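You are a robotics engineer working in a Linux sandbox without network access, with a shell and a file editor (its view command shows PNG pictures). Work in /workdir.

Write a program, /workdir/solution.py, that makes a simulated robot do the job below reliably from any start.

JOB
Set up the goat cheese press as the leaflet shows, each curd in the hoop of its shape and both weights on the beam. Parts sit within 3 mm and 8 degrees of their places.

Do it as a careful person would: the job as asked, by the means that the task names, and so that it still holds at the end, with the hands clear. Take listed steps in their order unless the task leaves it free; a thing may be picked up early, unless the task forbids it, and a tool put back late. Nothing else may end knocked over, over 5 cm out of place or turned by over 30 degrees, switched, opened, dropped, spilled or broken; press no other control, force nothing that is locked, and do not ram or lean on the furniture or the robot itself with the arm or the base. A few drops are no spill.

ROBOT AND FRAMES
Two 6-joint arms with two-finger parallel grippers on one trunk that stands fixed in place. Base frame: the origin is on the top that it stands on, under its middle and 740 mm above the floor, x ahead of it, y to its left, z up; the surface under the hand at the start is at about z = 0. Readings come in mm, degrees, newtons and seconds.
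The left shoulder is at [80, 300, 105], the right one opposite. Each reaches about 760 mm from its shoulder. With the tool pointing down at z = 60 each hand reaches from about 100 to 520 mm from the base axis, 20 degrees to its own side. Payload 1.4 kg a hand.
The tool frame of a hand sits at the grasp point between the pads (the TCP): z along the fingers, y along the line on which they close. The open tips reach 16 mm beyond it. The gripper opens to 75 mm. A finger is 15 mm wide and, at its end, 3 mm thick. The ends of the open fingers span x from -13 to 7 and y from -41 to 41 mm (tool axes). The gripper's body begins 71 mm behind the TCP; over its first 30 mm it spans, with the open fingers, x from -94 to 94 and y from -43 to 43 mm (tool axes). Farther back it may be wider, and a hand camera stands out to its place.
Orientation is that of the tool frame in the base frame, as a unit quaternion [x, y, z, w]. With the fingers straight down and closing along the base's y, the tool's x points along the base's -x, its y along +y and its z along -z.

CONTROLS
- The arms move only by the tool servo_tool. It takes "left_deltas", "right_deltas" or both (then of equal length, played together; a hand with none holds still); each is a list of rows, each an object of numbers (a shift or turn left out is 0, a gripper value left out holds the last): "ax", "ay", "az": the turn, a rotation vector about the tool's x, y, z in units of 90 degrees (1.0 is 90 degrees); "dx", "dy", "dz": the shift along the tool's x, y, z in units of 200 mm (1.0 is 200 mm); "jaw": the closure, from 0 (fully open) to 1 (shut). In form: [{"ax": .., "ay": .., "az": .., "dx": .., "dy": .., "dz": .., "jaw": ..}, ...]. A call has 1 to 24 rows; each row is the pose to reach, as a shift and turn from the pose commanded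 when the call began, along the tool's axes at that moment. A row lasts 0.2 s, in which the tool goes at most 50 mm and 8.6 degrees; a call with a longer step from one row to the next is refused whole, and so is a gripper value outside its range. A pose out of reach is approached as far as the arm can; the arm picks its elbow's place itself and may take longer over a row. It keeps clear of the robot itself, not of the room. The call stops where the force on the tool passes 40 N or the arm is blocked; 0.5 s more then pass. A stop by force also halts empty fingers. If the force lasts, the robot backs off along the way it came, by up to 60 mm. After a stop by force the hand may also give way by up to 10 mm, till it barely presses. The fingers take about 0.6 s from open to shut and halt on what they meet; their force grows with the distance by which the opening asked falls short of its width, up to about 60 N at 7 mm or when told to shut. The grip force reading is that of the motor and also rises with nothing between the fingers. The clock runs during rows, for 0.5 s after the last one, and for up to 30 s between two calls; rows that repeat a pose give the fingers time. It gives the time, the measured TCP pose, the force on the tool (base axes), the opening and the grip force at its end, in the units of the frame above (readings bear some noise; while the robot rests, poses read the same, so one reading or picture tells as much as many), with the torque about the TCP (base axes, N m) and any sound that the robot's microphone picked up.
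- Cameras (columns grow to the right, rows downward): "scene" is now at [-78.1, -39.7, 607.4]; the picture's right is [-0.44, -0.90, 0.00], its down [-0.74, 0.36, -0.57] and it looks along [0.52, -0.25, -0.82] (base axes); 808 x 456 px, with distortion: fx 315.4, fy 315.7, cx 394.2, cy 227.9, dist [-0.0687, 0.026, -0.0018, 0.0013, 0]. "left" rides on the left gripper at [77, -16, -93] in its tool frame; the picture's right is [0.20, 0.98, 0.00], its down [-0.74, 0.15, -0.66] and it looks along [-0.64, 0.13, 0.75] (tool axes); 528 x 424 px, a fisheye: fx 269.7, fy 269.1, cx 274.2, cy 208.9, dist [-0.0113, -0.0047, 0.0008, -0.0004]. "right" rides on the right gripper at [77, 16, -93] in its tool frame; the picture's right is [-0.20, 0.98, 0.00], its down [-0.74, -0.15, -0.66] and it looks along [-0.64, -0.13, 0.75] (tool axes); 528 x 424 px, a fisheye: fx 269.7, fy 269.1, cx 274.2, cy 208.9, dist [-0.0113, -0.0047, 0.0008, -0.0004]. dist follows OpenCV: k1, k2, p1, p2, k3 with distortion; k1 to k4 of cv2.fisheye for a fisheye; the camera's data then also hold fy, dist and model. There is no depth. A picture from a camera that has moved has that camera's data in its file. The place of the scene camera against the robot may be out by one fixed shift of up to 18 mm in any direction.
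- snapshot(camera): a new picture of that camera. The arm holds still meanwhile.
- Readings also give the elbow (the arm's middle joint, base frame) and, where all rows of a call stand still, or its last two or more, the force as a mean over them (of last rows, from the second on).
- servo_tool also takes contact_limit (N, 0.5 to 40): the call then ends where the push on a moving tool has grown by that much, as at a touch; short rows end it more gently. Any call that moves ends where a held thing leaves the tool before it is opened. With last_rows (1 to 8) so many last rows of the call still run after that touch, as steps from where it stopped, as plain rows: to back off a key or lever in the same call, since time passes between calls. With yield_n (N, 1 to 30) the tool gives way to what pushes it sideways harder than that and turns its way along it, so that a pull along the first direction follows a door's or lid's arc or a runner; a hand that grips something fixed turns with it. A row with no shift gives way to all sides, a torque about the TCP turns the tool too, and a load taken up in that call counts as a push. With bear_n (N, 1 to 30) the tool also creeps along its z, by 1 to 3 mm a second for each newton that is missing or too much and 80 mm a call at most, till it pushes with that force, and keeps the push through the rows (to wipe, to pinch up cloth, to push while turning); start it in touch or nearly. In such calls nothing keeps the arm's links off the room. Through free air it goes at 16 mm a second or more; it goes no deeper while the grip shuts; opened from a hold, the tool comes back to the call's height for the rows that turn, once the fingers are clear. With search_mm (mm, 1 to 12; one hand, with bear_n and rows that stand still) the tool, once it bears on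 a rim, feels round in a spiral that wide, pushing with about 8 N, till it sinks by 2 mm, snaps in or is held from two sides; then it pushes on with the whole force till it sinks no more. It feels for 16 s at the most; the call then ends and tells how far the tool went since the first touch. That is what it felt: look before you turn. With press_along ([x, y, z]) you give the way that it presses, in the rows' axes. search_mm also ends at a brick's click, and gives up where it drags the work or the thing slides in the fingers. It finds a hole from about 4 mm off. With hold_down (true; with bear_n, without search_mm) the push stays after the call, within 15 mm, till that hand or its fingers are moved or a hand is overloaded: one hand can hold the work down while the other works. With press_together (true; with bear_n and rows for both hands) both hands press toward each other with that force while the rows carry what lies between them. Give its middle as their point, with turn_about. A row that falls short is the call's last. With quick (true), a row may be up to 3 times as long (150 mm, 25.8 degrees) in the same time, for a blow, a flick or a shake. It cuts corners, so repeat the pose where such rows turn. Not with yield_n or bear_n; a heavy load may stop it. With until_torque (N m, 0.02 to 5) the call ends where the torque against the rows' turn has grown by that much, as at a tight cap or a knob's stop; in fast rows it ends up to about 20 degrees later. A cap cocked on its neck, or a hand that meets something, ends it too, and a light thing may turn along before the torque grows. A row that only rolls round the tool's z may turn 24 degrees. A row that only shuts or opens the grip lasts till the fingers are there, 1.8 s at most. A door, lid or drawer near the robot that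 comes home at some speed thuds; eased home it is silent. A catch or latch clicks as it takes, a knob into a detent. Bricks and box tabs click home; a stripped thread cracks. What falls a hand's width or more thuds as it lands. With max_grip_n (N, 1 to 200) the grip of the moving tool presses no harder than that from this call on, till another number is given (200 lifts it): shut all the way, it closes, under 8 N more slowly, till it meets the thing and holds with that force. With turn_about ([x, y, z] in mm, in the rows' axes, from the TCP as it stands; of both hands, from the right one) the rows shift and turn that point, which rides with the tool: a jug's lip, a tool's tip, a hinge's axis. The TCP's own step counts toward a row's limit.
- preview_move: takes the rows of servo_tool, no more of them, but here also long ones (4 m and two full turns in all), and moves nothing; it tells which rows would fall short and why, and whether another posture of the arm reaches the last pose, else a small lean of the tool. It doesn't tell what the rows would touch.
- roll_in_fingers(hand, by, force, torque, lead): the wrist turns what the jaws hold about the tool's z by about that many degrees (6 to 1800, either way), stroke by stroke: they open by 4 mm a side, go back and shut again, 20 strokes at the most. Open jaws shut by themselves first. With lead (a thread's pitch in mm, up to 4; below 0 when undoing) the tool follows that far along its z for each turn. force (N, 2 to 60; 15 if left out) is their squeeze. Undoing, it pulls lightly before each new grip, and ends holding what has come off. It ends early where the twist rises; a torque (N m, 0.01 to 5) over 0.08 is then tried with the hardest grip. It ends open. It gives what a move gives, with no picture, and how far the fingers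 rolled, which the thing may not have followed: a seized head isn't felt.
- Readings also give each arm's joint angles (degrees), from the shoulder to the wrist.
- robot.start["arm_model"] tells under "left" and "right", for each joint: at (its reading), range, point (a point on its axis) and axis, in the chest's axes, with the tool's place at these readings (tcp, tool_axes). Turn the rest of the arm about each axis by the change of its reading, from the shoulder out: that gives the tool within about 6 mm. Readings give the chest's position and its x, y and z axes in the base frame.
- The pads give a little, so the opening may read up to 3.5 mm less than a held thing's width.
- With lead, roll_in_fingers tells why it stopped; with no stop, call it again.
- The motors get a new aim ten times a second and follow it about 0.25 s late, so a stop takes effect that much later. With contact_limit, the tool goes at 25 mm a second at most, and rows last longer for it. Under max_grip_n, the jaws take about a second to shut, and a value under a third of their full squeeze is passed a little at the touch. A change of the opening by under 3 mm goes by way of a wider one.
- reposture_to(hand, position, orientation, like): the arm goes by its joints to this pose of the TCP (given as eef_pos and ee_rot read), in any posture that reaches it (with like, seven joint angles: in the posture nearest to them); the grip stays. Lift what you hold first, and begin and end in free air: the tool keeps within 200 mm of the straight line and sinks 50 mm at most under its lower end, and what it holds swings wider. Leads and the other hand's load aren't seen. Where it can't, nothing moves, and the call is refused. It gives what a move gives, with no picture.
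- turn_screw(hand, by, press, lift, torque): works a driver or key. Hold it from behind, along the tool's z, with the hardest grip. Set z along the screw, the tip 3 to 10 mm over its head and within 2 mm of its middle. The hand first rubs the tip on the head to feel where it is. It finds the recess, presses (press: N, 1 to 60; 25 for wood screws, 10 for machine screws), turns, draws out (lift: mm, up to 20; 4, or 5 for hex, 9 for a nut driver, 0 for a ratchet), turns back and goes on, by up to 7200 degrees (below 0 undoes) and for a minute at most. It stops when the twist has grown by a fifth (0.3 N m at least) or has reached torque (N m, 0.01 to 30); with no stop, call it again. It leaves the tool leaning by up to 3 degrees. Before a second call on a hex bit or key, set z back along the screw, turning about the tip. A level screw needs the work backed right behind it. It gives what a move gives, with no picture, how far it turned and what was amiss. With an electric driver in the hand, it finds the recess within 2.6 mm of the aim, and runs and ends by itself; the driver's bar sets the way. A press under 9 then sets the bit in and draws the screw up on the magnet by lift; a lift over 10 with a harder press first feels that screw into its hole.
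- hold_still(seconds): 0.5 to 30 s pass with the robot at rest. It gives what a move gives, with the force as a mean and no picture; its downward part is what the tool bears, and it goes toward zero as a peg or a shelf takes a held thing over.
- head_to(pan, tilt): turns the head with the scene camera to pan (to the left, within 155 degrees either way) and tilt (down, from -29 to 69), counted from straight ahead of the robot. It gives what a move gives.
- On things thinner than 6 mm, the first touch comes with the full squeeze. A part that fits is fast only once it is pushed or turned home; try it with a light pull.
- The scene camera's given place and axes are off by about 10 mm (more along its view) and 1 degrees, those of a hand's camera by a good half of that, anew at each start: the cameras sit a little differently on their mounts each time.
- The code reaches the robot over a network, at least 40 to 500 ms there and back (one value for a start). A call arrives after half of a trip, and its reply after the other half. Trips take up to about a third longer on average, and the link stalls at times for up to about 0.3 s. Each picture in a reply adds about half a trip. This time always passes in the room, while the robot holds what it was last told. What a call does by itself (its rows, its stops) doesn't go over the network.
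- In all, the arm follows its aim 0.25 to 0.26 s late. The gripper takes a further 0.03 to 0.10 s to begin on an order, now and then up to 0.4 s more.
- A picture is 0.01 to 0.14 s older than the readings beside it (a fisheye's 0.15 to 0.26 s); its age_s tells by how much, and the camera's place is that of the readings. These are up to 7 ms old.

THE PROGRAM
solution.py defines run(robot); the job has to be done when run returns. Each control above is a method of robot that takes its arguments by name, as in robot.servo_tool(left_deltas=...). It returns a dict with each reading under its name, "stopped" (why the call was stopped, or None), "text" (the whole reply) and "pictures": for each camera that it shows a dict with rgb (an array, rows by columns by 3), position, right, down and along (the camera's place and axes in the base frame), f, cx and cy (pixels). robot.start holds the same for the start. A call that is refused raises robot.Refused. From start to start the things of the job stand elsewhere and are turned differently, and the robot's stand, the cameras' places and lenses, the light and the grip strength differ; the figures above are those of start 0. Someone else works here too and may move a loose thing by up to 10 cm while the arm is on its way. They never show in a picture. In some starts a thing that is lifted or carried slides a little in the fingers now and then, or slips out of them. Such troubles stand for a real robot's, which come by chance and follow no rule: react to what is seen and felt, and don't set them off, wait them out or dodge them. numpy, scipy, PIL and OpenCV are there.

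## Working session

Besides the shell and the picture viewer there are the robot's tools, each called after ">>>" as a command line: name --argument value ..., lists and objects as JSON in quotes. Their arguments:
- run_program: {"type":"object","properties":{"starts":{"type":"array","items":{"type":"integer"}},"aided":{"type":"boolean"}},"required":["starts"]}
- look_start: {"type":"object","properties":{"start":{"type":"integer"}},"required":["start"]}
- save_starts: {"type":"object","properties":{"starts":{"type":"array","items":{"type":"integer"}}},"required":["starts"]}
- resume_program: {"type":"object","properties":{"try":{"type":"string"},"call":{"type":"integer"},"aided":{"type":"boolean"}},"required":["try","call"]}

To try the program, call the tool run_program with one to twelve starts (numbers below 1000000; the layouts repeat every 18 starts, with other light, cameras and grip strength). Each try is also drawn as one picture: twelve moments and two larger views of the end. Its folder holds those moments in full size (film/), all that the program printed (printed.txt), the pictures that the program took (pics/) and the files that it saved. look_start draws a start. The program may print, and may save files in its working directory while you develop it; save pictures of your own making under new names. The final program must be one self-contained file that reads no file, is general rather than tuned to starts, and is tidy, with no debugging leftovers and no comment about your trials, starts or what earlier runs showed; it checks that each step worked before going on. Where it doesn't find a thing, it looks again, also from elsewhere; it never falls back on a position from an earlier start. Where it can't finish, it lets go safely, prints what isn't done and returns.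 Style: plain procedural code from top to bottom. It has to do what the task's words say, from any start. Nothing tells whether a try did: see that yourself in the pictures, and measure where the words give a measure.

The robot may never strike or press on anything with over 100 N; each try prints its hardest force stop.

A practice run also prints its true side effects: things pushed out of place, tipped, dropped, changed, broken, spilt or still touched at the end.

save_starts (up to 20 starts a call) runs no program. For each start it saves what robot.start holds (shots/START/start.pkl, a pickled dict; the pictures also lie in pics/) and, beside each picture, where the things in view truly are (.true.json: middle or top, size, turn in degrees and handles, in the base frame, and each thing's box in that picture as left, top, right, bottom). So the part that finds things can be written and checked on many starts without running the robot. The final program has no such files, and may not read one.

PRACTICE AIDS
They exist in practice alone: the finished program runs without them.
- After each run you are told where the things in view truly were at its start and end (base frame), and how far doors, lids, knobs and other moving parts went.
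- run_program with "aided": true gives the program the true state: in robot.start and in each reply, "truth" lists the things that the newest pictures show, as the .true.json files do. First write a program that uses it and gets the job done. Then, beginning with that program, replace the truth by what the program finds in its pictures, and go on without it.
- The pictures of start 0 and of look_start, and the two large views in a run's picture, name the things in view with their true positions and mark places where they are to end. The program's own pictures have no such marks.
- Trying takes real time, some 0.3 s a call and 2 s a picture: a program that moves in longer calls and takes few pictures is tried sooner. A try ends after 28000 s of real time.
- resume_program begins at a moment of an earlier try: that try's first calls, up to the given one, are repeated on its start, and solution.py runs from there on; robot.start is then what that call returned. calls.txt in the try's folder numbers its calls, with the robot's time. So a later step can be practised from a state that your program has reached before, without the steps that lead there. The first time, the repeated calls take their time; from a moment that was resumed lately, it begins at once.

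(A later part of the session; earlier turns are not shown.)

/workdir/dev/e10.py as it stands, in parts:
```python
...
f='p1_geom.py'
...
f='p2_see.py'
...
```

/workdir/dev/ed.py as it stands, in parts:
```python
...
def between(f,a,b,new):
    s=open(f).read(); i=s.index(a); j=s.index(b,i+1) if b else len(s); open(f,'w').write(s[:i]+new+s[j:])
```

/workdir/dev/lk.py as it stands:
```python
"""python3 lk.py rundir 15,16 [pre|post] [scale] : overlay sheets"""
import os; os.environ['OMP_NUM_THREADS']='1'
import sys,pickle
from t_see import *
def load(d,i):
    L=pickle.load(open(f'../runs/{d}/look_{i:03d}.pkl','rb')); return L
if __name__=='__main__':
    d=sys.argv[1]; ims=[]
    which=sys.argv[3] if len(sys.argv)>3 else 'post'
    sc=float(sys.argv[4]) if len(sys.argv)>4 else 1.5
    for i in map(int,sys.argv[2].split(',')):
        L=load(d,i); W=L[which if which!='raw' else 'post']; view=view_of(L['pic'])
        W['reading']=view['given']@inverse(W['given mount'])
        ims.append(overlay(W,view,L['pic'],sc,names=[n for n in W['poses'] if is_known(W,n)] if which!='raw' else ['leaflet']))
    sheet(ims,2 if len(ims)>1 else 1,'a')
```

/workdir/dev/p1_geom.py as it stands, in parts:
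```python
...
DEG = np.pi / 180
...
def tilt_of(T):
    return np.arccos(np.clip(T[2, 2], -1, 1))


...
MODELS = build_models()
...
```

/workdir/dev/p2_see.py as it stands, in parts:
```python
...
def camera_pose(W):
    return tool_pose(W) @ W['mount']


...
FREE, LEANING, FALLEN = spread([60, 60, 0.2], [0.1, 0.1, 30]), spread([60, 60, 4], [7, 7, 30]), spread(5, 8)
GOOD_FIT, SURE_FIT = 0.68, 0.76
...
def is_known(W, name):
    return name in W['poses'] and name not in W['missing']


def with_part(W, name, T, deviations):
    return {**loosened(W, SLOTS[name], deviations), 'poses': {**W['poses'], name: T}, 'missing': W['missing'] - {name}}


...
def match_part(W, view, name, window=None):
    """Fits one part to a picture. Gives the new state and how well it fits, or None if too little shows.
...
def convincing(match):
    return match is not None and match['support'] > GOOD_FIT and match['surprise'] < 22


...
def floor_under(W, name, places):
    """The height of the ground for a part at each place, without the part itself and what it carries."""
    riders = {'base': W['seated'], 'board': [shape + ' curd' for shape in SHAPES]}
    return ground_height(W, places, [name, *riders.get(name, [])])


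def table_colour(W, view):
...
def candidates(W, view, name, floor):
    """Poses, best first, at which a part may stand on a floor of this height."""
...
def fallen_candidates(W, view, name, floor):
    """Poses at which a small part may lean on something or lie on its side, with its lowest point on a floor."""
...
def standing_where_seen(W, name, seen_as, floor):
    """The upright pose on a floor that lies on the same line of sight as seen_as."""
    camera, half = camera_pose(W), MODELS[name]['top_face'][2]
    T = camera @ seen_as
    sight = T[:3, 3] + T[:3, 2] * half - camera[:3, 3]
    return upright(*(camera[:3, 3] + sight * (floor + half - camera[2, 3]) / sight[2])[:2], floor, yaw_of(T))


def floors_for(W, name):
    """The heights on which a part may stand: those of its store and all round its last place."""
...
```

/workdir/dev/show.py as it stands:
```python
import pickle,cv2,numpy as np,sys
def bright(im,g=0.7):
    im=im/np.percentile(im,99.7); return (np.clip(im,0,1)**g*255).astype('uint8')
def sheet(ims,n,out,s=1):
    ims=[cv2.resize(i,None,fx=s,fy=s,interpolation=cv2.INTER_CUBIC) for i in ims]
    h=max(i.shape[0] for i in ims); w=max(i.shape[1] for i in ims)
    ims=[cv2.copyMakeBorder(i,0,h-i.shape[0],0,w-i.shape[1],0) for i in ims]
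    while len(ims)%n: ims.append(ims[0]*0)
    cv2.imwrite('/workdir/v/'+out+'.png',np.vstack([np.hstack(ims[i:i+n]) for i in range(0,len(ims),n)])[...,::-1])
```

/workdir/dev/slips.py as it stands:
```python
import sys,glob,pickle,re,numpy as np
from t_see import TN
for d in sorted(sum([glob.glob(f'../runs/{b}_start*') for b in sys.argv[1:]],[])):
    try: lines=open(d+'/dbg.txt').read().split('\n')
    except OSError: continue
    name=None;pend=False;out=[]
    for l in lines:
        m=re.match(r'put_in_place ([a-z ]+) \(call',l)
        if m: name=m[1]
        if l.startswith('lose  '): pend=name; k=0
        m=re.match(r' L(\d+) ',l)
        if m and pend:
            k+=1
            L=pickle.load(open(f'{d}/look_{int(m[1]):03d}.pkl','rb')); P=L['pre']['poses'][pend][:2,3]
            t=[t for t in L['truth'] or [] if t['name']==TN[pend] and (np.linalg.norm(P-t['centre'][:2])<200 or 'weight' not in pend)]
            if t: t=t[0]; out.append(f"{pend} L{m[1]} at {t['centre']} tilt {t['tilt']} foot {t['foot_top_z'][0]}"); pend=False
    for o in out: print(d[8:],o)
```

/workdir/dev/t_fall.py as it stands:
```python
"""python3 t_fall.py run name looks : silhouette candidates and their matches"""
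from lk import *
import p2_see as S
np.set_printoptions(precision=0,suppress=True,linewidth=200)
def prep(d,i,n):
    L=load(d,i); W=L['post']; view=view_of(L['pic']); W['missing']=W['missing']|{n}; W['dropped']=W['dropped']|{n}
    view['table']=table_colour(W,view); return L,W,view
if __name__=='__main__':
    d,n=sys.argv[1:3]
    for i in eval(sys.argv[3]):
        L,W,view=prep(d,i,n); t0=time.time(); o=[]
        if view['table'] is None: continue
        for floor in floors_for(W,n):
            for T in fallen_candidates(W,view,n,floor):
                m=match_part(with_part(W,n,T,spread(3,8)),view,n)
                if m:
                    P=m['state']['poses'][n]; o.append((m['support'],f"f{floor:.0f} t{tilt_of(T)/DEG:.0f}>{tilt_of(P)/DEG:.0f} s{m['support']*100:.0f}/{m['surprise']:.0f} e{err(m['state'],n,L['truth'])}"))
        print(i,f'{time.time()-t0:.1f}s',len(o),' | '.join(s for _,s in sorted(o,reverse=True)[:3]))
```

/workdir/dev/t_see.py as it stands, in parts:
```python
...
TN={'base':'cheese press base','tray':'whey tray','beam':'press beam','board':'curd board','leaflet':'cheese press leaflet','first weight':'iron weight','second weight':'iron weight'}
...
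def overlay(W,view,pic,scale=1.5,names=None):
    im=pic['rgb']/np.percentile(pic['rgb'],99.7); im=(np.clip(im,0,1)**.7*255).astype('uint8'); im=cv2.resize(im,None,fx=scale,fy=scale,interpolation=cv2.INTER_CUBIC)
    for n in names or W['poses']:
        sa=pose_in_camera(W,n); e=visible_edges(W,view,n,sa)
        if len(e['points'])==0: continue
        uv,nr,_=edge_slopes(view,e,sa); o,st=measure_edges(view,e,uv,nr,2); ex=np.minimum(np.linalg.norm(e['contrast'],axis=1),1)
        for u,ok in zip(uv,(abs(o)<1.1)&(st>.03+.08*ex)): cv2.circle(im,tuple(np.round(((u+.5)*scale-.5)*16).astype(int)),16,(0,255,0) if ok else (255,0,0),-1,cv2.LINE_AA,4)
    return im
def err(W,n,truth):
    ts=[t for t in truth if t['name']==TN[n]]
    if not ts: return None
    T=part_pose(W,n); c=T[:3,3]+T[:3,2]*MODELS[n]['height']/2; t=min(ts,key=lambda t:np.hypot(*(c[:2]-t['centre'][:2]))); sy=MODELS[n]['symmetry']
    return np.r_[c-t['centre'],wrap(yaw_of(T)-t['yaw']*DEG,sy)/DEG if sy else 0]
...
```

```bash
cd /workdir/dev; cat dbg.py; cat rep.sh; cat nominal.py
```

```text
"""dev wrapper: logs calls, pickles states and pictures"""
import os,time,pickle,traceback,functools
import p4_job as J
from p4_job import *
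from t_see import short,err,TN
LOG=open('dbg.txt','w',buffering=1); G=dict(all={},n=0,pic=0,truth={},t0=time.time(),t=0)
def say(*a): print(*a,file=LOG)
def f(a,d=1): return '['+' '.join(f'{x:.{d}f}' for x in np.ravel(a))+']'
def dump(W): return {k:v for k,v in W.items() if k!='robot'}
class Proxy:
    def __init__(s,r): s.r=r; s.start=r.start; s.Refused=r.Refused
    def __getattr__(s,k):
        def call(**kw):
            out=getattr(s.r,k)(**kw); G['n']+=1; G['t']=out.get('t',G['t'])
            if out.get('truth'): G['truth']=out['truth']; G['all'].update({t['name']:t for t in out['truth']})
            if k=='snapshot': G['last']=out['pictures'].get('right')
            elif 'right_deltas' in kw:
                rows=kw['right_deltas']; r=rows[-1]; o={a:b for a,b in kw.items() if a!='right_deltas'}
                say(f"  #{G['n']} t{G['t']:.0f} {len(rows)}r {np.linalg.norm([r.get(a,0)*200 for a in('dx','dy','dz')]):.1f}mm",r.get('jaw',''),o or '','->',f(out['right_eef_pos']),'F',f(out['right_force']),'op',out['right_opening'],out['right_gripper_force'],'STOP '+str(out['stopped'])[:150] if out['stopped'] else '',*[l[:260].replace('right hand out of reach, approached as far as the arm can','REACH') for l in out['text'].split('\n') if any(w in l.lower() for w in('sound','short','heard','thud','click'))])
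            return out
        return call
def wrap_(name,after=None):
    fn=getattr(J,name)
    @functools.wraps(fn)
    def g(W,*a,**k):
        if after is None: say(f"{name} {a[0] if a and isinstance(a[0],str) else ''} (call {G['n']}, real {time.time()-G['t0']:.0f}s)")
        if name=='put_in_place': pickle.dump(dump(W),open(f"state_{G['n']}.pkl",'wb'))
        pre=pickle.dumps(dump(W)) if name=='look' else None
        out=fn(W,*a,**k)
        if after: after(W,out,pre,a)
        else: say(f"{name} -> {out}")
        return out
    setattr(J,name,g)
_fp=J.follow_parts
def fp(W,view):
    out=_fp(W,view); G['ms']=out[1]; return out
J.follow_parts=fp
def after_look(W,out,pre,a):
    G['pic']+=1; pickle.dump(dict(pre=pickle.loads(pre),post=dump(W),pic=G['last'],truth=G['truth'],args=a),open(f"look_{G['pic']:03d}.pkl",'wb'))
    s=' '.join(f"{short(n)}{'' if convincing(m) else '+' if n in out else '!'}{m['support']*100:.0f}/{m['surprise']:.0f}" for n,m in G['ms'].items() if m)
    new=[short(n) for n in out if n not in G['ms']]
    say(f" L{G['pic']} {s}",'new '+','.join(new) if new else '','MISSING '+str(W['missing']) if W['missing'] else '','play',f(W['play'][:3]),f"tool {f(tool_pose(W)[:3,3])}")
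    n=G.get('name')
    if n and is_known(W,n) and is_known(W,'base') and (W['held'] or n in W['seated']):
        T=part_pose(W,n); S=J.seat_of(W,n); s=f"    {short(n)} vs seat {f(T[:3,3]-S[:3,3])} {f(J.seat_error(W,n)[2:])}"
        if W['held']: s+=f" inhand {f(W['poses'][n][:3,3])} {f(turn_of(W['poses'][n][:3,:3]@G['R0'].T)/DEG) if 'R0' in G else ''}"; G.setdefault('R0',W['poses'][n][:3,:3])
        e,b=err(W,n,G['truth']) if G['truth'] else None,err(W,'base',G['truth']) if G['truth'] else None
        if e is not None: t=min([t for t in G['truth'] if t['name']==TN[n]],key=lambda t:np.linalg.norm(T[:2,3]-t['centre'][:2])); s+=f" | truth z {t['foot_top_z']} tilt {t['tilt']} err {f(e-(b if b is not None else 0))}"
        say(s)
    if not W['held']: G.pop('R0',None)
wrap_('look',after_look)
for n in ('put_in_place','pick_up','set_in_seat','set_aside','lose','travel','close_on','line_up','inspect'): wrap_(n)
_pp=J.put_in_place
def pp(W,name):
    G['name']=name; out=_pp(W,name); out and print('FAILED TRY',name,f"call {G['n']}"); return out
J.put_in_place=pp
def true_error(W,n):
    tr={}
    for t in G['all'].values(): tr.setdefault(t['name'],[]).append(t)
    T=part_pose(W,n); t=min([t for t in G['truth'] if t['name']==TN[n]] or tr[TN[n]],key=lambda t:np.linalg.norm(T[:2,3]-t['centre'][:2])); b=tr[TN['base']][-1]
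    B=upright(*b['centre'][:2],0,b['yaw']*DEG); k=kind_of(n); c=carry(inverse(B),np.array([t['centre']]))[0]
    u=RING_PLACES[n.split()[0]] if k in J.STACK else np.sign(c[0])*45 if k=='weight' else 0
    z=26+J.STACK[k] if k in J.STACK else {'tray':22,'beam':111,'weight':127}[k]; sy=MODELS[n]['symmetry']
    return np.array([c[0]-u,c[1],t['foot_top_z'][0]-z,t['tilt'],wrap((t['yaw']-b['yaw'])*DEG,sy)/DEG if sy else 0])
_is=J.is_seated
def is_(W,n):
    out=_is(W,n)
    if not G['truth'] or n not in W['seated']: return out
    e=true_error(W,n); ok=np.hypot(*e[:2])<3.6 and abs(e[2])<2.2 and e[3]<3
    say(f"SEATED? {n} est {out} {f(J.seat_error(W,n))} true {ok} {f(e)}")
    return ok if G.get('cheat') else out
J.is_seated=is_
def guarded(fn,robot):
    try: fn(Proxy(robot))
    except Exception: say(traceback.format_exc()); print(traceback.format_exc()[-700:])
    print('real',round(time.time()-G['t0']),'sim',G['t'],'calls',G['n'],'looks',G['pic'])
#!/bin/bash
# rep.sh batch : troubles of each run
for d in /workdir/runs/$1_start*; do echo "== $(basename $d)"; grep -hE "^set_aside [a-z]|^lose  |^(close_on|line_up|inspect) -> False|STOP|REACH|^travel -> [^N]|thud|Traceback|est False|put_in_place -> [^N]" $d/dbg.txt | sed -e 's/(right hand)//; s/; the commanded.*//; s/F \[[^]]*\]//' | cut -c1-150 | head -${2:-12}; done
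import sys,glob,pickle,collections,re,numpy as np
import p4_job as J
from p4_job import *
D=collections.defaultdict(list)
for d in sum([sorted(glob.glob(f'../runs/{p}_start*')) for p in sys.argv[1:]],[]):
    fs=sorted(glob.glob(d+'/state_*.pkl'),key=lambda s:int(re.findall(r'(\d+)\.pkl',s)[0]))
    Ws=[pickle.load(open(f,'rb')) for f in fs]+[pickle.load(open(f,'rb'))['post'] for f in sorted(glob.glob(d+'/look_*.pkl'))[-1:]]
    had=set()
    for W in Ws:
        if not W['seated']-had: continue
        B=J.level(W['poses']['base']); tray=B@upright(0,0,SLAB_TOP,0 if B[1,0]<0 else np.pi)
        for n in W['seated']-had:
            c=carry(inverse(tray),W['poses'][n][None,:3,3])[0]; k=kind_of(n)
            u=RING_PLACES[n.split()[0]] if k in J.STACK else np.sign(c[0])*45 if k=='weight' else 0
            D[k].append((c[0]-u,c[1],d[8:],n))
        had=set(W['seated'])
for k,v in D.items():
    a=np.array([x[:2] for x in v]); r=np.hypot(*a.T)
    print(f'{k:9}',len(v),'mean',a.mean(0).round(2),'sd',a.std(0).round(2),'pct50/90/max',np.percentile(r,[50,90,100]).round(1),[(x[2][4:],x[3],round(float(q),1)) for x,q in zip(v,r) if q>2.3])
```

```bash
cd /workdir/dev; cat ed.py; cat > e11.py <<'EOF'
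from ed import *
between('p2_see.py', 'def find_parts(W, view, names):', 'def follow_parts', '''def possible_finds(W, view, name):
    """The places in a picture where a part fits, as (merit, name, pose in the camera, floor, doubt).

    A part that has been dropped may lean or lie any way, but it is more likely to stand."""
    radius, dropped, finds = MODELS[name]['radius'], name in W['dropped'], []
    window = (max(3, radius / 12), 3, np.clip(300 / radius, 1.5, 8) * DEG)
    least_support, least_share = (0.9, 0.4) if name == 'leaflet' else (SURE_FIT, 0.55)
    guesses = [(candidates, FREE, window, 0), (candidates, LEANING, window, 0.04),
               (fallen_candidates, FALLEN, None, 0.06)]
    for poses_of, doubt, window, handicap in guesses[:1 + dropped + (dropped and radius < 50)]:
        for floor in floors_for(W, name) if max([0] + [find[0] for find in finds]) < 0.97 - handicap else []:
            for T in poses_of(W, view, name, floor):
                match = match_part(with_part(W, name, T, doubt), view, name, window)
                if convincing(match) and match['support'] > least_support and match['share'] > least_share:
                    finds.append((match['support'] - handicap, name, match['seen_as'], floor, doubt))
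    return finds


def find_parts(W, view, names):
    """Looks all over the picture for parts whose places aren't known. The best matches are taken first."""
    view['table'] = table_colour(W, view)
    finds = [find for name in names if view['table'] is not None for find in possible_finds(W, view, name)]
    for _, name, seen_as, floor, doubt in sorted(finds, key=lambda find: -find[0]):
        T = standing_where_seen(W, name, seen_as, floor) if doubt is FREE else camera_pose(W) @ seen_as
        if not is_known(W, name) and floor_under(W, name, T[None, :2, 3])[0] < floor + 3:
            match = match_part(with_part(W, name, T, doubt), view, name, None if doubt is FALLEN else (1, 1, DEG))
            W = match['state'] if convincing(match) else W
    return W


''')
EOF
python3 e11.py; sed -n '/^def possible_finds/,/^def follow_parts/p' p2_see.py | head -50
cat > t_fall2.py <<'EOF'
"""python3 t_fall2.py run name looks : find_parts for a dropped part"""
from t_fall import *
d,n=sys.argv[1:3]
for i in eval(sys.argv[3]):
    L,W,view=prep(d,i,n); t0=time.time()
    if view['table'] is None: continue
    fs=sorted(possible_finds(W,view,n),key=lambda f:-f[0]); dt=time.time()-t0
    W2=find_parts(W,view,[n]); k=lambda d:'FREE' if d is FREE else 'LEAN' if d is LEANING else 'FALL'
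    t=[t for t in L['truth'] if t['name']==TN[n]]
    dist=np.linalg.norm(camera_pose(W)[:3,3]-t[0]['centre']) if t else -1
    s=f"t{tilt_of(W2['poses'][n])/DEG:.0f} e{err(W2,n,L['truth'])}" if is_known(W2,n) else 'not found'
    print(i,f'{dt:.1f}s d{dist:.0f} true tilt',[x['tilt'] for x in t],s,[f'{k(f[4])}{f[0]*100:.0f}' for f in fs[:3]])
EOF
grep -n "TN" lk.py t_see.py | head -3; sed -i 's/^import p2_see as S/import p2_see as S\nfrom t_see import TN/' t_fall.py
OMP_NUM_THREADS=1 python3 t_fall2.py 028_start162 "oval curd" "range(85,105)"
```

```text
def sub(f,a,b,n=1):
    s=open(f).read(); assert s.count(a)>=1,(f,a); assert n==0 or s.count(a)==n,(f,a,s.count(a)); open(f,'w').write(s.replace(a,b))
def between(f,a,b,new):
    s=open(f).read(); i=s.index(a); j=s.index(b,i+1) if b else len(s); open(f,'w').write(s[:i]+new+s[j:])
def possible_finds(W, view, name):
    """The places in a picture where a part fits, as (merit, name, pose in the camera, floor, doubt).

    A part that has been dropped may lean or lie any way, but it is more likely to stand."""
    radius, dropped, finds = MODELS[name]['radius'], name in W['dropped'], []
    window = (max(3, radius / 12), 3, np.clip(300 / radius, 1.5, 8) * DEG)
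    least_support, least_share = (0.9, 0.4) if name == 'leaflet' else (SURE_FIT, 0.55)
    guesses = [(candidates, FREE, window, 0), (candidates, LEANING, window, 0.04),
               (fallen_candidates, FALLEN, None, 0.06)]
    for poses_of, doubt, window, handicap in guesses[:1 + dropped + (dropped and radius < 50)]:
        for floor in floors_for(W, name) if max([0] + [find[0] for find in finds]) < 0.97 - handicap else []:
            for T in poses_of(W, view, name, floor):
                match = match_part(with_part(W, name, T, doubt), view, name, window)
                if convincing(match) and match['support'] > least_support and match['share'] > least_share:
                    finds.append((match['support'] - handicap, name, match['seen_as'], floor, doubt))
    return finds


def find_parts(W, view, names):
    """Looks all over the picture for parts whose places aren't known. The best matches are taken first."""
    view['table'] = table_colour(W, view)
    finds = [find for name in names if view['table'] is not None for find in possible_finds(W, view, name)]
    for _, name, seen_as, floor, doubt in sorted(finds, key=lambda find: -find[0]):
        T = standing_where_seen(W, name, seen_as, floor) if doubt is FREE else camera_pose(W) @ seen_as
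        if not is_known(W, name) and floor_under(W, name, T[None, :2, 3])[0] < floor + 3:
            match = match_part(with_part(W, name, T, doubt), view, name, None if doubt is FALLEN else (1, 1, DEG))
            W = match['state'] if convincing(match) else W
    return W


def follow_parts(W, view):
t_see.py:4:TN={'base':'cheese press base','tray':'whey tray','beam':'press beam','board':'curd board','leaflet':'cheese press leaflet','first weight':'iron weight','second weight':'iron weight'}
t_see.py:5:for s_ in SHAPES: TN.update({s_+' plate':s_+' drain plate',s_+' hoop':s_+' cheese hoop',s_+' curd':s_+' curd',s_+' follower':s_+' follower'})
t_see.py:16:    ts=[t for t in truth if t['name']==TN[n]]
85 4.9s d244 true tilt [25] t26 e[-34.  -8.   0.  -8.] ['FALL87', 'FALL87']
86 1.6s d354 true tilt [25] t25 e[-33. -10.  -1.  -8.] ['LEAN91']
87 5.5s d476 true tilt [25] t26 e[-33. -14.  -2.  -6.] ['FALL88', 'FALL88', 'FALL87']
88 4.4s d422 true tilt [25] t25 e[-33. -10.  -1.  -8.] ['FALL85', 'FALL80', 'FALL77']
89 5.7s d337 true tilt [25] t25 e[-33.  -9.  -1.  -8.] ['FALL90', 'FALL90', 'FALL70']
90 1.5s d415 true tilt [25] t25 e[-30. -10.  -3. -10.] ['LEAN93']
91 1.6s d433 true tilt [25] t25 e[-32. -11.  -1.  -3.] ['LEAN94']
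92 4.7s d441 true tilt [25] t95 e[212. 237.  -2.  83.] ['FALL88', 'FALL85']
93 1.7s d327 true tilt [25] t25 e[-33.  -8.   0.  -8.] ['LEAN94']
94 5.7s d471 true tilt [25] t25 e[-30. -13.  -3.  -8.] ['LEAN88', 'FALL88', 'FALL87']
95 5.1s d179 true tilt [25] t25 e[-33.  -8.   0.  -8.] ['FALL84', 'FALL83']
96 5.7s d333 true tilt [25] t26 e[-33.  -8.   0.  -7.] ['FALL86', 'LEAN77']
97 1.8s d416 true tilt [25] t24 e[-30.  -9.  -3.  -8.] ['LEAN93']
98 5.8s d182 true tilt [25] not found []
99 1.8s d334 true tilt [25] t25 e[-33.  -9.  -0.  -7.] ['LEAN91']
100 1.8s d416 true tilt [25] t25 e[-30.  -9.  -3.  -8.] ['LEAN92']
101 6.5s d182 true tilt [25] not found []
102 6.2s d335 true tilt [25] t25 e[-33.  -9.  -0.  -7.] ['FALL86', 'LEAN73']
103 2.0s d417 true tilt [25] t25 e[-31.  -9.  -2.  -8.] ['LEAN93']
104 1.7s d433 true tilt [25] t24 e[-33.  -9.  -1.  -6.] ['LEAN92']
```

```bash
cd /workdir/dev; OMP_NUM_THREADS=1 python3 slips.py 012 013 017 018 021 022 023 024 027 028
```

```text
012_start3 second weight L131 at [435.0, 65.0, 16.0] tilt 180 foot 0.0
017_start44 second weight L151 at [505.0, 66.0, 16.0] tilt 0 foot 0.0
017_start49 round follower L100 at [304.0, -76.0, 20.0] tilt 0 foot 0.0
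018_start53 first weight L129 at [399.0, -40.0, 16.0] tilt 0 foot 0.0
018_start55 round follower L93 at [262.0, 80.0, 20.0] tilt 0 foot 0.0
021_start88 round curd L94 at [350.0, -654.0, 15.0] tilt 0 foot 0.0
021_start91 tray L10 at [445.0, -101.0, 8.0] tilt 0 foot 0.0
022_start106 first weight L130 at [501.0, -342.0, 16.0] tilt 0 foot 0.0
022_start110 second weight L134 at [468.0, -26.0, 16.0] tilt 0 foot 0.0
022_start111 square plate L55 at [184.0, -74.0, 8.0] tilt 0 foot 0.0
022_start111 oval hoop L109 at [196.0, -16.0, 25.0] tilt 0 foot 0.0
022_start111 beam L191 at [196.0, -399.0, 20.0] tilt 0 foot 0.0
022_start111 first weight L209 at [560.0, -465.0, 16.0] tilt 0 foot 0.0
023_start113 second weight L132 at [402.0, 47.0, 16.0] tilt 0 foot 0.0
023_start115 tray L9 at [456.0, -166.0, 8.0] tilt 0 foot 0.0
023_start115 oval curd L89 at [494.0, -712.0, 23.0] tilt 0 foot 8.0
023_start119 beam L116 at [449.0, -434.0, 20.0] tilt 0 foot 0.0
024_start126 oval curd L90 at [426.0, -671.0, 20.0] tilt 11 foot -2.0
024_start126 first weight L133 at [407.0, -19.0, 16.0] tilt 0 foot 0.0
028_start161 square curd L67 at [224.0, -566.0, 15.0] tilt 0 foot 0.0
028_start162 oval curd L85 at [391.0, -603.0, 20.0] tilt 25 foot -3.0
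028_start166 oval plate L35 at [257.0, -507.0, 8.0] tilt 0 foot 0.0
028_start166 first weight L127 at [401.0, -85.0, 16.0] tilt 0 foot 0.0
028_start169 square curd L71 at [357.0, -690.0, 20.0] tilt 13 foot -1.0
028_start170 tray L10 at [368.0, -295.0, 23.0] tilt 18 foot 0.0
```

```bash
cd /workdir/runs/028_start162; grep -n -A60 "^lose  " dbg.txt | grep -v "^[0-9]*-  #" | cut -c1-200 | head -60; cd /workdir/dev; OMP_NUM_THREADS=1 python3 - <<'EOF'
from t_fall import *
for i in range(85,104):
    L=load('028_start162',i); W=L['post']; n='oval curd'
    print(i,is_known(W,n),f"{tilt_of(W['poses'][n])/DEG:.0f}",err(W,n,L['truth']),err(W,'oval follower',L['truth']))
EOF
```

```text
590:lose  (call 340, real 1149s)
592-lose -> None
594- L85 bea94/1 of88/3 boa100/1 sw94/1 lea96/21  MISSING {'oval curd'} play [-1.1 0.5 0.3] tool [333.7 -567.3 137.3]
595-inspect square curd (call 343, real 1156s)
596-travel  (call 343, real 1156s)
598-travel -> None
599- L86 bea97/0 tra83/1 bas91/0 rh88/2 oh95/1 sh91/1 of98/1 sw91/1 boa100/0 sc100/0 lea75/4 rc100/0  MISSING {'oval curd'} play [-0.2 0.5 -0.0] tool [327.5 -369.1 135.7]
600-SEATED? square curd est True [0.8 0.1 0.1 -0.1] true True [0.3 1.2 0.0 0.0 0.0]
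601-inspect -> True
602-inspect round curd (call 345, real 1162s)
603-travel  (call 345, real 1162s)
605-travel -> None
606- L87 tra81/2 bea99/1 bas89/1 oh89/1 sh97/1 rh95/4 of98/1 sw90/1 boa91/1 rc98/0 lea73/3 fw100/2 sc100/0  MISSING {'oval curd'} play [-0.0 -0.4 -0.2] tool [362.9 -226.1 132.6]
607-SEATED? round curd est True [1.3 0.1 0.1 0.0] true True [-0.5 0.8 0.0 0.0 0.0]
608-inspect -> True
609-inspect oval hoop (call 347, real 1169s)
610-travel  (call 347, real 1169s)
612-travel -> None
613- L88 tra69/1 bea98/0 bas91/0 oh89/0 sh90/0 rh93/3 boa97/0 of98/1 sw86/1 rc100/1 sc100/1 op100/1 lea!48/1  MISSING {'oval curd'} play [-0.1 0.3 0.0] tool [345.7 -303.2 145.2]
614-SEATED? oval hoop est True [0.5 0.2 0.1 -0.1] true True [-0.0 0.1 0.0 0.0 1.0]
615-inspect -> True
616-put_in_place -> slipped out of the fingers
617-put_in_place oval curd (call 349, real 1175s)
618-travel  (call 349, real 1175s)
620-travel -> None
621- L89 bea96/0 boa100/1 of91/1  MISSING {'oval curd'} play [-0.1 -0.0 0.0] tool [278.9 -545.4 204.5]
622-travel  (call 351, real 1183s)
624-travel -> None
625- L90 bas85/2 bea91/2 boa99/1 sh90/2 of92/1 tra81/0 sw93/1  MISSING {'oval curd'} play [-0.8 0.6 -0.1] tool [164.3 -579.8 206.2]
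626-travel  (call 353, real 1189s)
628-travel -> None
629- L91 bas86/1 bea95/1 sh96/1 boa99/0 tra78/0 of98/1 sw98/1 oh94/1  MISSING {'oval curd'} play [0.2 0.3 -0.1] tool [156.7 -486.1 194.5]
630-travel  (call 355, real 1196s)
632-travel -> None
633- L92 bea100/1 tra80/1 sh94/1 bas90/1 boa100/1 of92/1 oh93/0 sc100/1 sw98/1  MISSING {'oval curd'} play [-0.4 -0.6 0.0] tool [247.2 -367.8 194.7]
634-travel  (call 357, real 1204s)
636-travel -> None
637- L93 bea96/1 sw98/1 of90/1 lea82/16 boa100/4  MISSING {'oval curd'} play [0.5 -0.0 -0.9] tool [414.1 -431.0 205.6]
638-travel  (call 359, real 1211s)
640-travel -> None
641- L94 bas91/1 tra!66/1 bea97/0 oh87/0 sh81/1 rh86/3 rf100/0 of94/0 boa100/0 fw98/1 sw96/1 lea!55/6 sc100/0 rc100/0 new oc  play [-0.1 0.3 -0.1] tool [241.6 -300.5 190.6]
642-pick_up oval curd (call 361, real 1220s)
644-travel  (call 362, real 1222s)
646-travel -> None
647- L95 bea92/0 oc!12/4 of98/2 bas89/4 boa91/5 sw97/0 lea78/20  MISSING {'oval curd'} play [0.2 -0.2 -0.5] tool [361.2 -642.9 55.5]
648-pick_up -> False
649-put_in_place -> no longer where it was seen
650-put_in_place oval curd (call 364, real 1229s)
85 False 0 [-54.  34.  -5. -35.] [-30.  -3.  -0.  -7.]
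86 False 0 [-54.  34.  -5. -35.] [-30.  -3.  -0.  -7.]
87 False 0 [-54.  34.  -5. -35.] [-30.  -3.  -0.  -7.]
88 False 0 [-54.  34.  -5. -35.] [-30.  -3.  -0.  -7.]
89 False 0 [-54.  34.  -5. -35.] [-30.  -3.  -0.  -7.]
90 False 0 [-54.  34.  -5. -35.] [-30.  -3.  -0.  -7.]
91 False 0 [-54.  34.  -5. -35.] [-30.  -3.  -0.  -7.]
92 False 0 [-54.  34.  -5. -35.] [-30.  -3.  -0.  -7.]
93 False 0 [-54.  34.  -5. -35.] [-30.  -3.  -0.  -7.]
94 True 16 [-16. -34. -18. -13.] [-30.  -3.  -0.  -7.]
95 False 16 [-16. -34. -18. -13.] [-30.  -3.   0.  -7.]
96 False 16 [-16. -34. -18. -12.] [-30.  -3.   0.  -7.]
97 True 16 [-23. -11. -10. -18.] [-30.  -3.   0.  -7.]
98 False 16 [-23. -11. -10. -18.] [-30.  -3.   0.  -7.]
99 False 16 [-23. -11. -10. -18.] [-30.  -3.   0.  -7.]
100 True 16 [-22. -11. -11. -18.] [-30.  -3.   0.  -7.]
101 False 16 [-22. -11. -11. -18.] [-30.  -3.   0.  -7.]
102 False 16 [-22. -11. -11. -18.] [-30.  -3.   0.  -7.]
103 False 16 [-22. -11. -11. -18.] [-30.  -3.   0.  -7.]
```

```bash
cd /workdir/dev; diff ../old3/src024/p2_see.py p2_see.py | grep -v "^>" | head -70; cat t_see.py | sed -n 10,30p
```

```text
81c81
< def model_edges(model, eye):
---
87c87
<     sides = [np.where(f > 0, shade(normals[:, 2:]) * colour, np.nan) for f, normals in zip(facing, (below, above))]
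---
95c95
<             rest = np.r_[0, 0, 1 if f[i] > 0 else -1, [np.nan] * 3, shade(0) * np.array(colour)]
---
112d111
<     points, tangents, first, second = model_edges(model, inverse(seen_as)[:3, 3])
113a113
216c216
< FREE, LEANING = spread([60, 60, 0.2], [0.1, 0.1, 30]), spread([60, 60, 4], [7, 7, 30])
---
381,383c381,383
< def likeness_map(W, view, colour, height):
<     """How much each cell of a level plane at this height looks like a top face of this colour."""
<     X = carry(inverse(camera_pose(W)), np.dstack([CELLS, np.full(CELLS.shape[:2], height)]))
---
447a448,492
468a514,531
472,484c535,536
<     found = []
<     for name in names if view['table'] is not None else []:
<         radius = MODELS[name]['radius']
<         window = (max(3, radius / 12), 3, np.clip(300 / radius, 1.5, 8) * DEG)
<         least_support, least_share = (0.9, 0.4) if name == 'leaflet' else (SURE_FIT, 0.55)
<         for floor in floors_for(W, name):
<             for T in candidates(W, view, name, floor):
<                 for doubt in (FREE, LEANING) if name in W['dropped'] else (FREE,):
<                     match = match_part(with_part(W, name, T, doubt), view, name, window)
<                     if convincing(match) and match['support'] > least_support and match['share'] > least_share:
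<                         merit = match['support'] - 0.04 * (doubt is LEANING)
<                         found.append((merit, name, match['seen_as'], floor, doubt))
<     for _, name, seen_as, floor, doubt in sorted(found, key=lambda entry: -entry[0]):
---
487c539
<             match = match_part(with_part(W, name, T, doubt), view, name, (1, 1, DEG))
---
        sa=pose_in_camera(W,n); e=visible_edges(W,view,n,sa)
        if len(e['points'])==0: continue
        uv,nr,_=edge_slopes(view,e,sa); o,st=measure_edges(view,e,uv,nr,2); ex=np.minimum(np.linalg.norm(e['contrast'],axis=1),1)
        for u,ok in zip(uv,(abs(o)<1.1)&(st>.03+.08*ex)): cv2.circle(im,tuple(np.round(((u+.5)*scale-.5)*16).astype(int)),16,(0,255,0) if ok else (255,0,0),-1,cv2.LINE_AA,4)
    return im
def err(W,n,truth):
    ts=[t for t in truth if t['name']==TN[n]]
    if not ts: return None
    T=part_pose(W,n); c=T[:3,3]+T[:3,2]*MODELS[n]['height']/2; t=min(ts,key=lambda t:np.hypot(*(c[:2]-t['centre'][:2]))); sy=MODELS[n]['symmetry']
    return np.r_[c-t['centre'],wrap(yaw_of(T)-t['yaw']*DEG,sy)/DEG if sy else 0]
def fresh(s):
    W=dict(arm=read_arm(s),cal=CAL_MEAN.copy(),load=0.,play=np.zeros(6),reading=read_pose(s),opening=s['right_opening'],poses={},held=None,missing=set(),dropped=set(),failed=[],seated=set())
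    W['given mount']=W['mount']=inverse(W['reading'])@view_of(s['pictures']['right'])['given']
    d=np.zeros(STATE_SIZE); d[CAL]=CAL_SPREAD; d[PLAY]=PLAY_SPREAD; W['cov']=np.diag(d**2); return W

def short(n): return ''.join(w[0] for w in n.split()) if ' ' in n else n[:3]
if __name__=='__main__':
  for i in eval(sys.argv[1]):
    s=pickle.load(open(f'../shots/{i}/start.pkl','rb')); L=pickle.load(open(f'../runs/00{4 if i==0 else 5}_start{i}/log.pkl','rb'))
    truth=list({(t['name'],tuple(t['centre'])):t for e in L for t in e['truth']}.values())
    W=fresh(s); W['mount'],sup=fit_mount(W,view_of(s['pictures']['right'])); ims=[]
```

```bash
cd /workdir/dev; OMP_NUM_THREADS=1 python3 - <<'EOF'
from t_fall import *
n='oval curd'
for i in (86,90,93):
    L,W,view=prep('028_start162',i,n)
    for floor in floors_for(W,n):
        for T in candidates(W,view,n,floor):
            for d in (FREE,LEANING):
                m=match_part(with_part(W,n,T,d),view,n,(3,3,8*DEG))
                if m: print(i,floor,T[:3,3],'F' if d is FREE else 'L',f"{m['support']:.2f} {m['surprise']:.0f} {m['share']:.2f} t{tilt_of(m['state']['poses'][n])/DEG:.0f}")
    print([ (round(f[0],2),f[3],f[4]) for f in possible_finds(W,view,n)])
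EOF
```

```text
86 0 [ 360. -615.    0.] F 0.69 2 0.97 t0
86 0 [ 360. -615.    0.] L 0.95 13 0.95 t24
86 0 [618. -80.   0.] F 0.21 0 0.89 t0
86 0 [618. -80.   0.] L 0.23 2 0.83 t8
86 0 [ 585. -368.    0.] F 0.30 0 0.93 t0
86 0 [ 585. -368.    0.] L 0.39 5 0.92 t15
[(np.float64(0.91), 0, array([60., 60.,  4.,  0.,  0.,  1.]))]
90 0 [ 360. -612.    0.] F 0.52 3 0.81 t0
90 0 [ 360. -612.    0.] L 0.97 12 0.79 t23
90 0 [ 615. -370.    0.] F 0.78 2 0.40 t0
90 0 [ 615. -370.    0.] L 0.60 2 0.47 t8
90 0 [ 620. -262.    0.] F 0.54 1 0.93 t0
90 0 [ 620. -262.    0.] L 0.59 3 0.50 t11
90 16.0 [ 405. -398.   16.] F 0.41 2 0.78 t0
90 16.0 [ 405. -398.   16.] L 0.49 7 0.75 t17
[(np.float64(0.93), 0, array([60., 60.,  4.,  0.,  0.,  1.]))]
93 0 [ 360. -612.    0.] F 0.69 4 1.00 t0
93 0 [ 360. -612.    0.] L 0.98 14 0.99 t24
93 0 [630. -68.   0.] F 0.23 0 0.98 t0
93 0 [630. -68.   0.] L 0.25 3 0.91 t12
93 0 [ 595. -365.    0.] F 0.31 1 0.92 t0
93 0 [ 595. -365.    0.] L 0.41 4 0.89 t13
93 16.0 [ 418. -338.   16.] F 0.26 0 0.98 t0
93 16.0 [ 418. -338.   16.] L 0.39 7 0.95 t18
[(np.float64(0.94), 0, array([60., 60.,  4.,  0.,  0.,  1.]))]
```

```bash
mkdir -p /tmp/o && cd /tmp/o && cp /workdir/old3/src024/p*.py . && cp /workdir/dev/{lk,t_see,t_fall}.py . && sed -i "s#\.\./runs#/workdir/runs#" lk.py && OMP_NUM_THREADS=1 python3 - <<'EOF'
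from t_fall import *
import p2_see; print(p2_see.__file__)
n='oval curd'
for i in (86,90,93):
    L,W,view=prep('028_start162',i,n)
    for floor in floors_for(W,n)[:1]:
        for T in candidates(W,view,n,floor)[:1]:
            for d in (FREE,LEANING):
                m=match_part(with_part(W,n,T,d),view,n,(3,3,8*DEG))
                if m: print(i,floor,T[:3,3],'F' if d is FREE else 'L',f"{m['support']:.2f} {m['surprise']:.0f} {m['share']:.2f} t{tilt_of(m['state']['poses'][n])/DEG:.0f}")
    W2=find_parts(W,view,[n]); print(is_known(W2,n))
EOF
```

```text
Traceback (most recent call last):
  File "<stdin>", line 1, in <module>
  File "/tmp/o/t_fall.py", line 2, in <module>
    from lk import *
  File "/tmp/o/lk.py", line 4, in <module>
    from t_see import *
  File "/tmp/o/t_see.py", line 3, in <module>
    from show import sheet
ModuleNotFoundError: No module named 'show'
```

```bash
cd /tmp/o && cp /workdir/dev/show.py . && OMP_NUM_THREADS=1 python3 - <<'EOF'
from t_fall import *
import p2_see; print(p2_see.__file__)
n='oval curd'
for i in (86,90,93):
    L,W,view=prep('028_start162',i,n)
    for floor in floors_for(W,n)[:1]:
        for T in candidates(W,view,n,floor)[:1]:
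            for d in (FREE,LEANING):
                m=match_part(with_part(W,n,T,d),view,n,(3,3,8*DEG))
                if m: print(i,floor,T[:3,3],'F' if d is FREE else 'L',f"{m['support']:.2f} {m['surprise']:.0f} {m['share']:.2f} t{tilt_of(m['state']['poses'][n])/DEG:.0f}")
    W2=find_parts(W,view,[n]); print(is_known(W2,n))
EOF
```

```text
/tmp/o/p2_see.py
86 0 [ 360. -615.    0.] F 0.68 2 0.97 t0
86 0 [ 360. -615.    0.] L 0.73 3 0.95 t12
False
90 0 [ 360. -612.    0.] F 0.49 4 0.81 t0
90 0 [ 360. -612.    0.] L 0.74 8 0.79 t16
False
93 0 [ 360. -612.    0.] F 0.70 4 1.00 t0
93 0 [ 360. -612.    0.] L 0.71 5 0.99 t16
False
```

```bash
cd /workdir/dev; diff ../old3/src024/p1_geom.py p1_geom.py; diff ../old3/src024/p2_see.py p2_see.py | head -40; for f in p3_plan p4_job; do cmp ../old3/src024/$f.py $f.py; done
```

```text
155,157d154
<     model['solids'].append(dict(
<         planes=np.vstack([planes(offset - 0.5), [0, 0, -1, foot + 0.3], [0, 0, 1, 0.3 - top]]),
<         hole=None if hole is None else planes(hole + 0.5), colour=colour or model['colour']))
160c157,160
<     model['skin'] += [np.c_[points, np.full(len(points), z)] for z in (foot, top)]
---
>     model['skin'].append(np.vstack([np.c_[points, np.full(len(points), z)] for z in (foot, top)]))
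>     model['solids'].append(dict(
>         planes=np.vstack([planes(offset - 0.5), [0, 0, -1, foot + 0.3], [0, 0, 1, 0.3 - top]]), skin=model['skin'][-1],
>         hole=None if hole is None else planes(hole + 0.5), colour=colour or model['colour']))
81c81
< def model_edges(model, eye):
---
> def model_edges(model, eye, up):
87c87
<     sides = [np.where(f > 0, shade(normals[:, 2:]) * colour, np.nan) for f, normals in zip(facing, (below, above))]
---
>     sides = [np.where(f > 0, shade(faces @ up[:, None]) * colour, np.nan) for f, faces in zip(facing, (below, above))]
95c95
<             rest = np.r_[0, 0, 1 if f[i] > 0 else -1, [np.nan] * 3, shade(0) * np.array(colour)]
---
>             rest = np.r_[0, 0, 1 if f[i] > 0 else -1, [np.nan] * 3, shade(normals[i] @ up[:2]) * np.array(colour)]
112d111
<     points, tangents, first, second = model_edges(model, inverse(seen_as)[:3, 3])
113a113
>     points, tangents, first, second = model_edges(model, inverse(seen_as)[:3, 3], T[2, :3])
216c216
< FREE, LEANING = spread([60, 60, 0.2], [0.1, 0.1, 30]), spread([60, 60, 4], [7, 7, 30])
---
> FREE, LEANING, FALLEN = spread([60, 60, 0.2], [0.1, 0.1, 30]), spread([60, 60, 4], [7, 7, 30]), spread(5, 8)
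381,383c381,383
< def likeness_map(W, view, colour, height):
<     """How much each cell of a level plane at this height looks like a top face of this colour."""
<     X = carry(inverse(camera_pose(W)), np.dstack([CELLS, np.full(CELLS.shape[:2], height)]))
---
> def likeness_map(W, view, colour, height, cells=CELLS):
>     """How much each cell of a level plane at this height looks like a face of this colour."""
>     X = carry(inverse(camera_pose(W)), np.dstack([cells, np.full(cells.shape[:2], height)]))
447a448,492
> def outline_scores(W, view, name, poses, centre):
>     """How well the outlines of a part at some poses round a point cover what has its colour.
> 
>     Gives the scores and the poses, each shifted over the table to where it does that best."""
>     model, eye, cell, half, slack = MODELS[name], camera_pose(W)[:3, 3], 1.5, 36, 14
>     ticks = np.arange(-half - slack, half + slack + 1) * cell
>     cells = centre[:2] + np.stack(np.meshgrid(ticks, ticks), -1)
>     gain = likeness_map(W, view, 0.8 * np.array(model['colour']), centre[2], cells) - 0.3
>     masks = np.zeros((len(poses), 2 * half + 1, 2 * half + 1), np.float32)
>     for solid in model['solids']:
>         rays = carry(poses, solid['skin']) - eye
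```

```bash
cd /workdir/dev; cat lk.py | head -30; OMP_NUM_THREADS=1 python3 - <<'EOF'
from t_fall import *
import cv2
n='oval curd'; ims=[]
for i in (92,98):
    L,W,view=prep('028_start162',i,n)
    W2=find_parts(W,view,[n])
    print(i,is_known(W2,n),W2['poses'][n][:3,3])
    ims.append(overlay(W2,view,1.6) if 'overlay' in globals() else None)
    for floor in floors_for(W,n):
        for T in fallen_candidates(W,view,n,floor):
            m=match_part(with_part(W,n,T,FALLEN),view,n)
            if m and m['support']>.7: print(' ',floor,T[:3,3],f"{m['support']:.2f} {m['surprise']:.0f} share {m['share']:.2f} n{m['count']} t{tilt_of(m['state']['poses'][n])/DEG:.0f}")
EOF
grep -n "^def " t_see.py
```

```text
"""python3 lk.py rundir 15,16 [pre|post] [scale] : overlay sheets"""
import os; os.environ['OMP_NUM_THREADS']='1'
import sys,pickle
from t_see import *
def load(d,i):
    L=pickle.load(open(f'../runs/{d}/look_{i:03d}.pkl','rb')); return L
if __name__=='__main__':
    d=sys.argv[1]; ims=[]
    which=sys.argv[3] if len(sys.argv)>3 else 'post'
    sc=float(sys.argv[4]) if len(sys.argv)>4 else 1.5
    for i in map(int,sys.argv[2].split(',')):
        L=load(d,i); W=L[which if which!='raw' else 'post']; view=view_of(L['pic'])
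        W['reading']=view['given']@inverse(W['given mount'])
        ims.append(overlay(W,view,L['pic'],sc,names=[n for n in W['poses'] if is_known(W,n)] if which!='raw' else ['leaflet']))
    sheet(ims,2 if len(ims)>1 else 1,'a')
92 True [ 600. -381.   19.]
6:def read_pose(r): return pose(Rotation.from_quat(r['right_ee_rot']).as_matrix(),r['right_eef_pos'])
7:def overlay(W,view,pic,scale=1.5,names=None):
15:def err(W,n,truth):
20:def fresh(s):
25:def short(n): return ''.join(w[0] for w in n.split()) if ' ' in n else n[:3]Traceback (most recent call last):
  File "<stdin>", line 8, in <module>
  File "/workdir/dev/t_see.py", line 8, in overlay
    im=pic['rgb']/np.percentile(pic['rgb'],99.7); im=(np.clip(im,0,1)**.7*255).astype('uint8'); im=cv2.resize(im,None,fx=scale,fy=scale,interpolation=cv2.INTER_CUBIC)
       ~~~^^^^^^^
TypeError: 'float' object is not subscriptable
```

```bash
cd /workdir/dev; OMP_NUM_THREADS=1 python3 - <<'EOF'
from t_fall import *
n='oval curd'; ims=[]
for i in (92,98):
    L,W,view=prep('028_start162',i,n)
    W2=find_parts(W,view,[n])
    print(i,is_known(W2,n),W2['poses'][n][:3,3])
    ims.append(overlay(W2,view,L['pic'],1.6,names=[n]))
    for floor in floors_for(W,n):
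        for T in fallen_candidates(W,view,n,floor):
            m=match_part(with_part(W,n,T,FALLEN),view,n)
            if m and m['support']>.7: print(' ',floor,T[:3,3],f"{m['support']:.2f} {m['surprise']:.0f} share {m['share']:.2f} n{m['count']} t{tilt_of(m['state']['poses'][n])/DEG:.0f}")
sheet(ims,2,'a')
EOF
```

```text
92 True [ 600. -381.   19.]
  0 [ 598. -384.   20.] 0.94 2 share 0.60 n27 t93
  0 [ 608. -355.   20.] 0.91 2 share 0.61 n27 t87
98 False [ 364. -616.   -5.]
  0 [ 352. -613.    8.] 0.70 1 share 0.85 n77 t25
  0 [ 357. -614.    4.] 0.73 3 share 0.84 n78 t25
```

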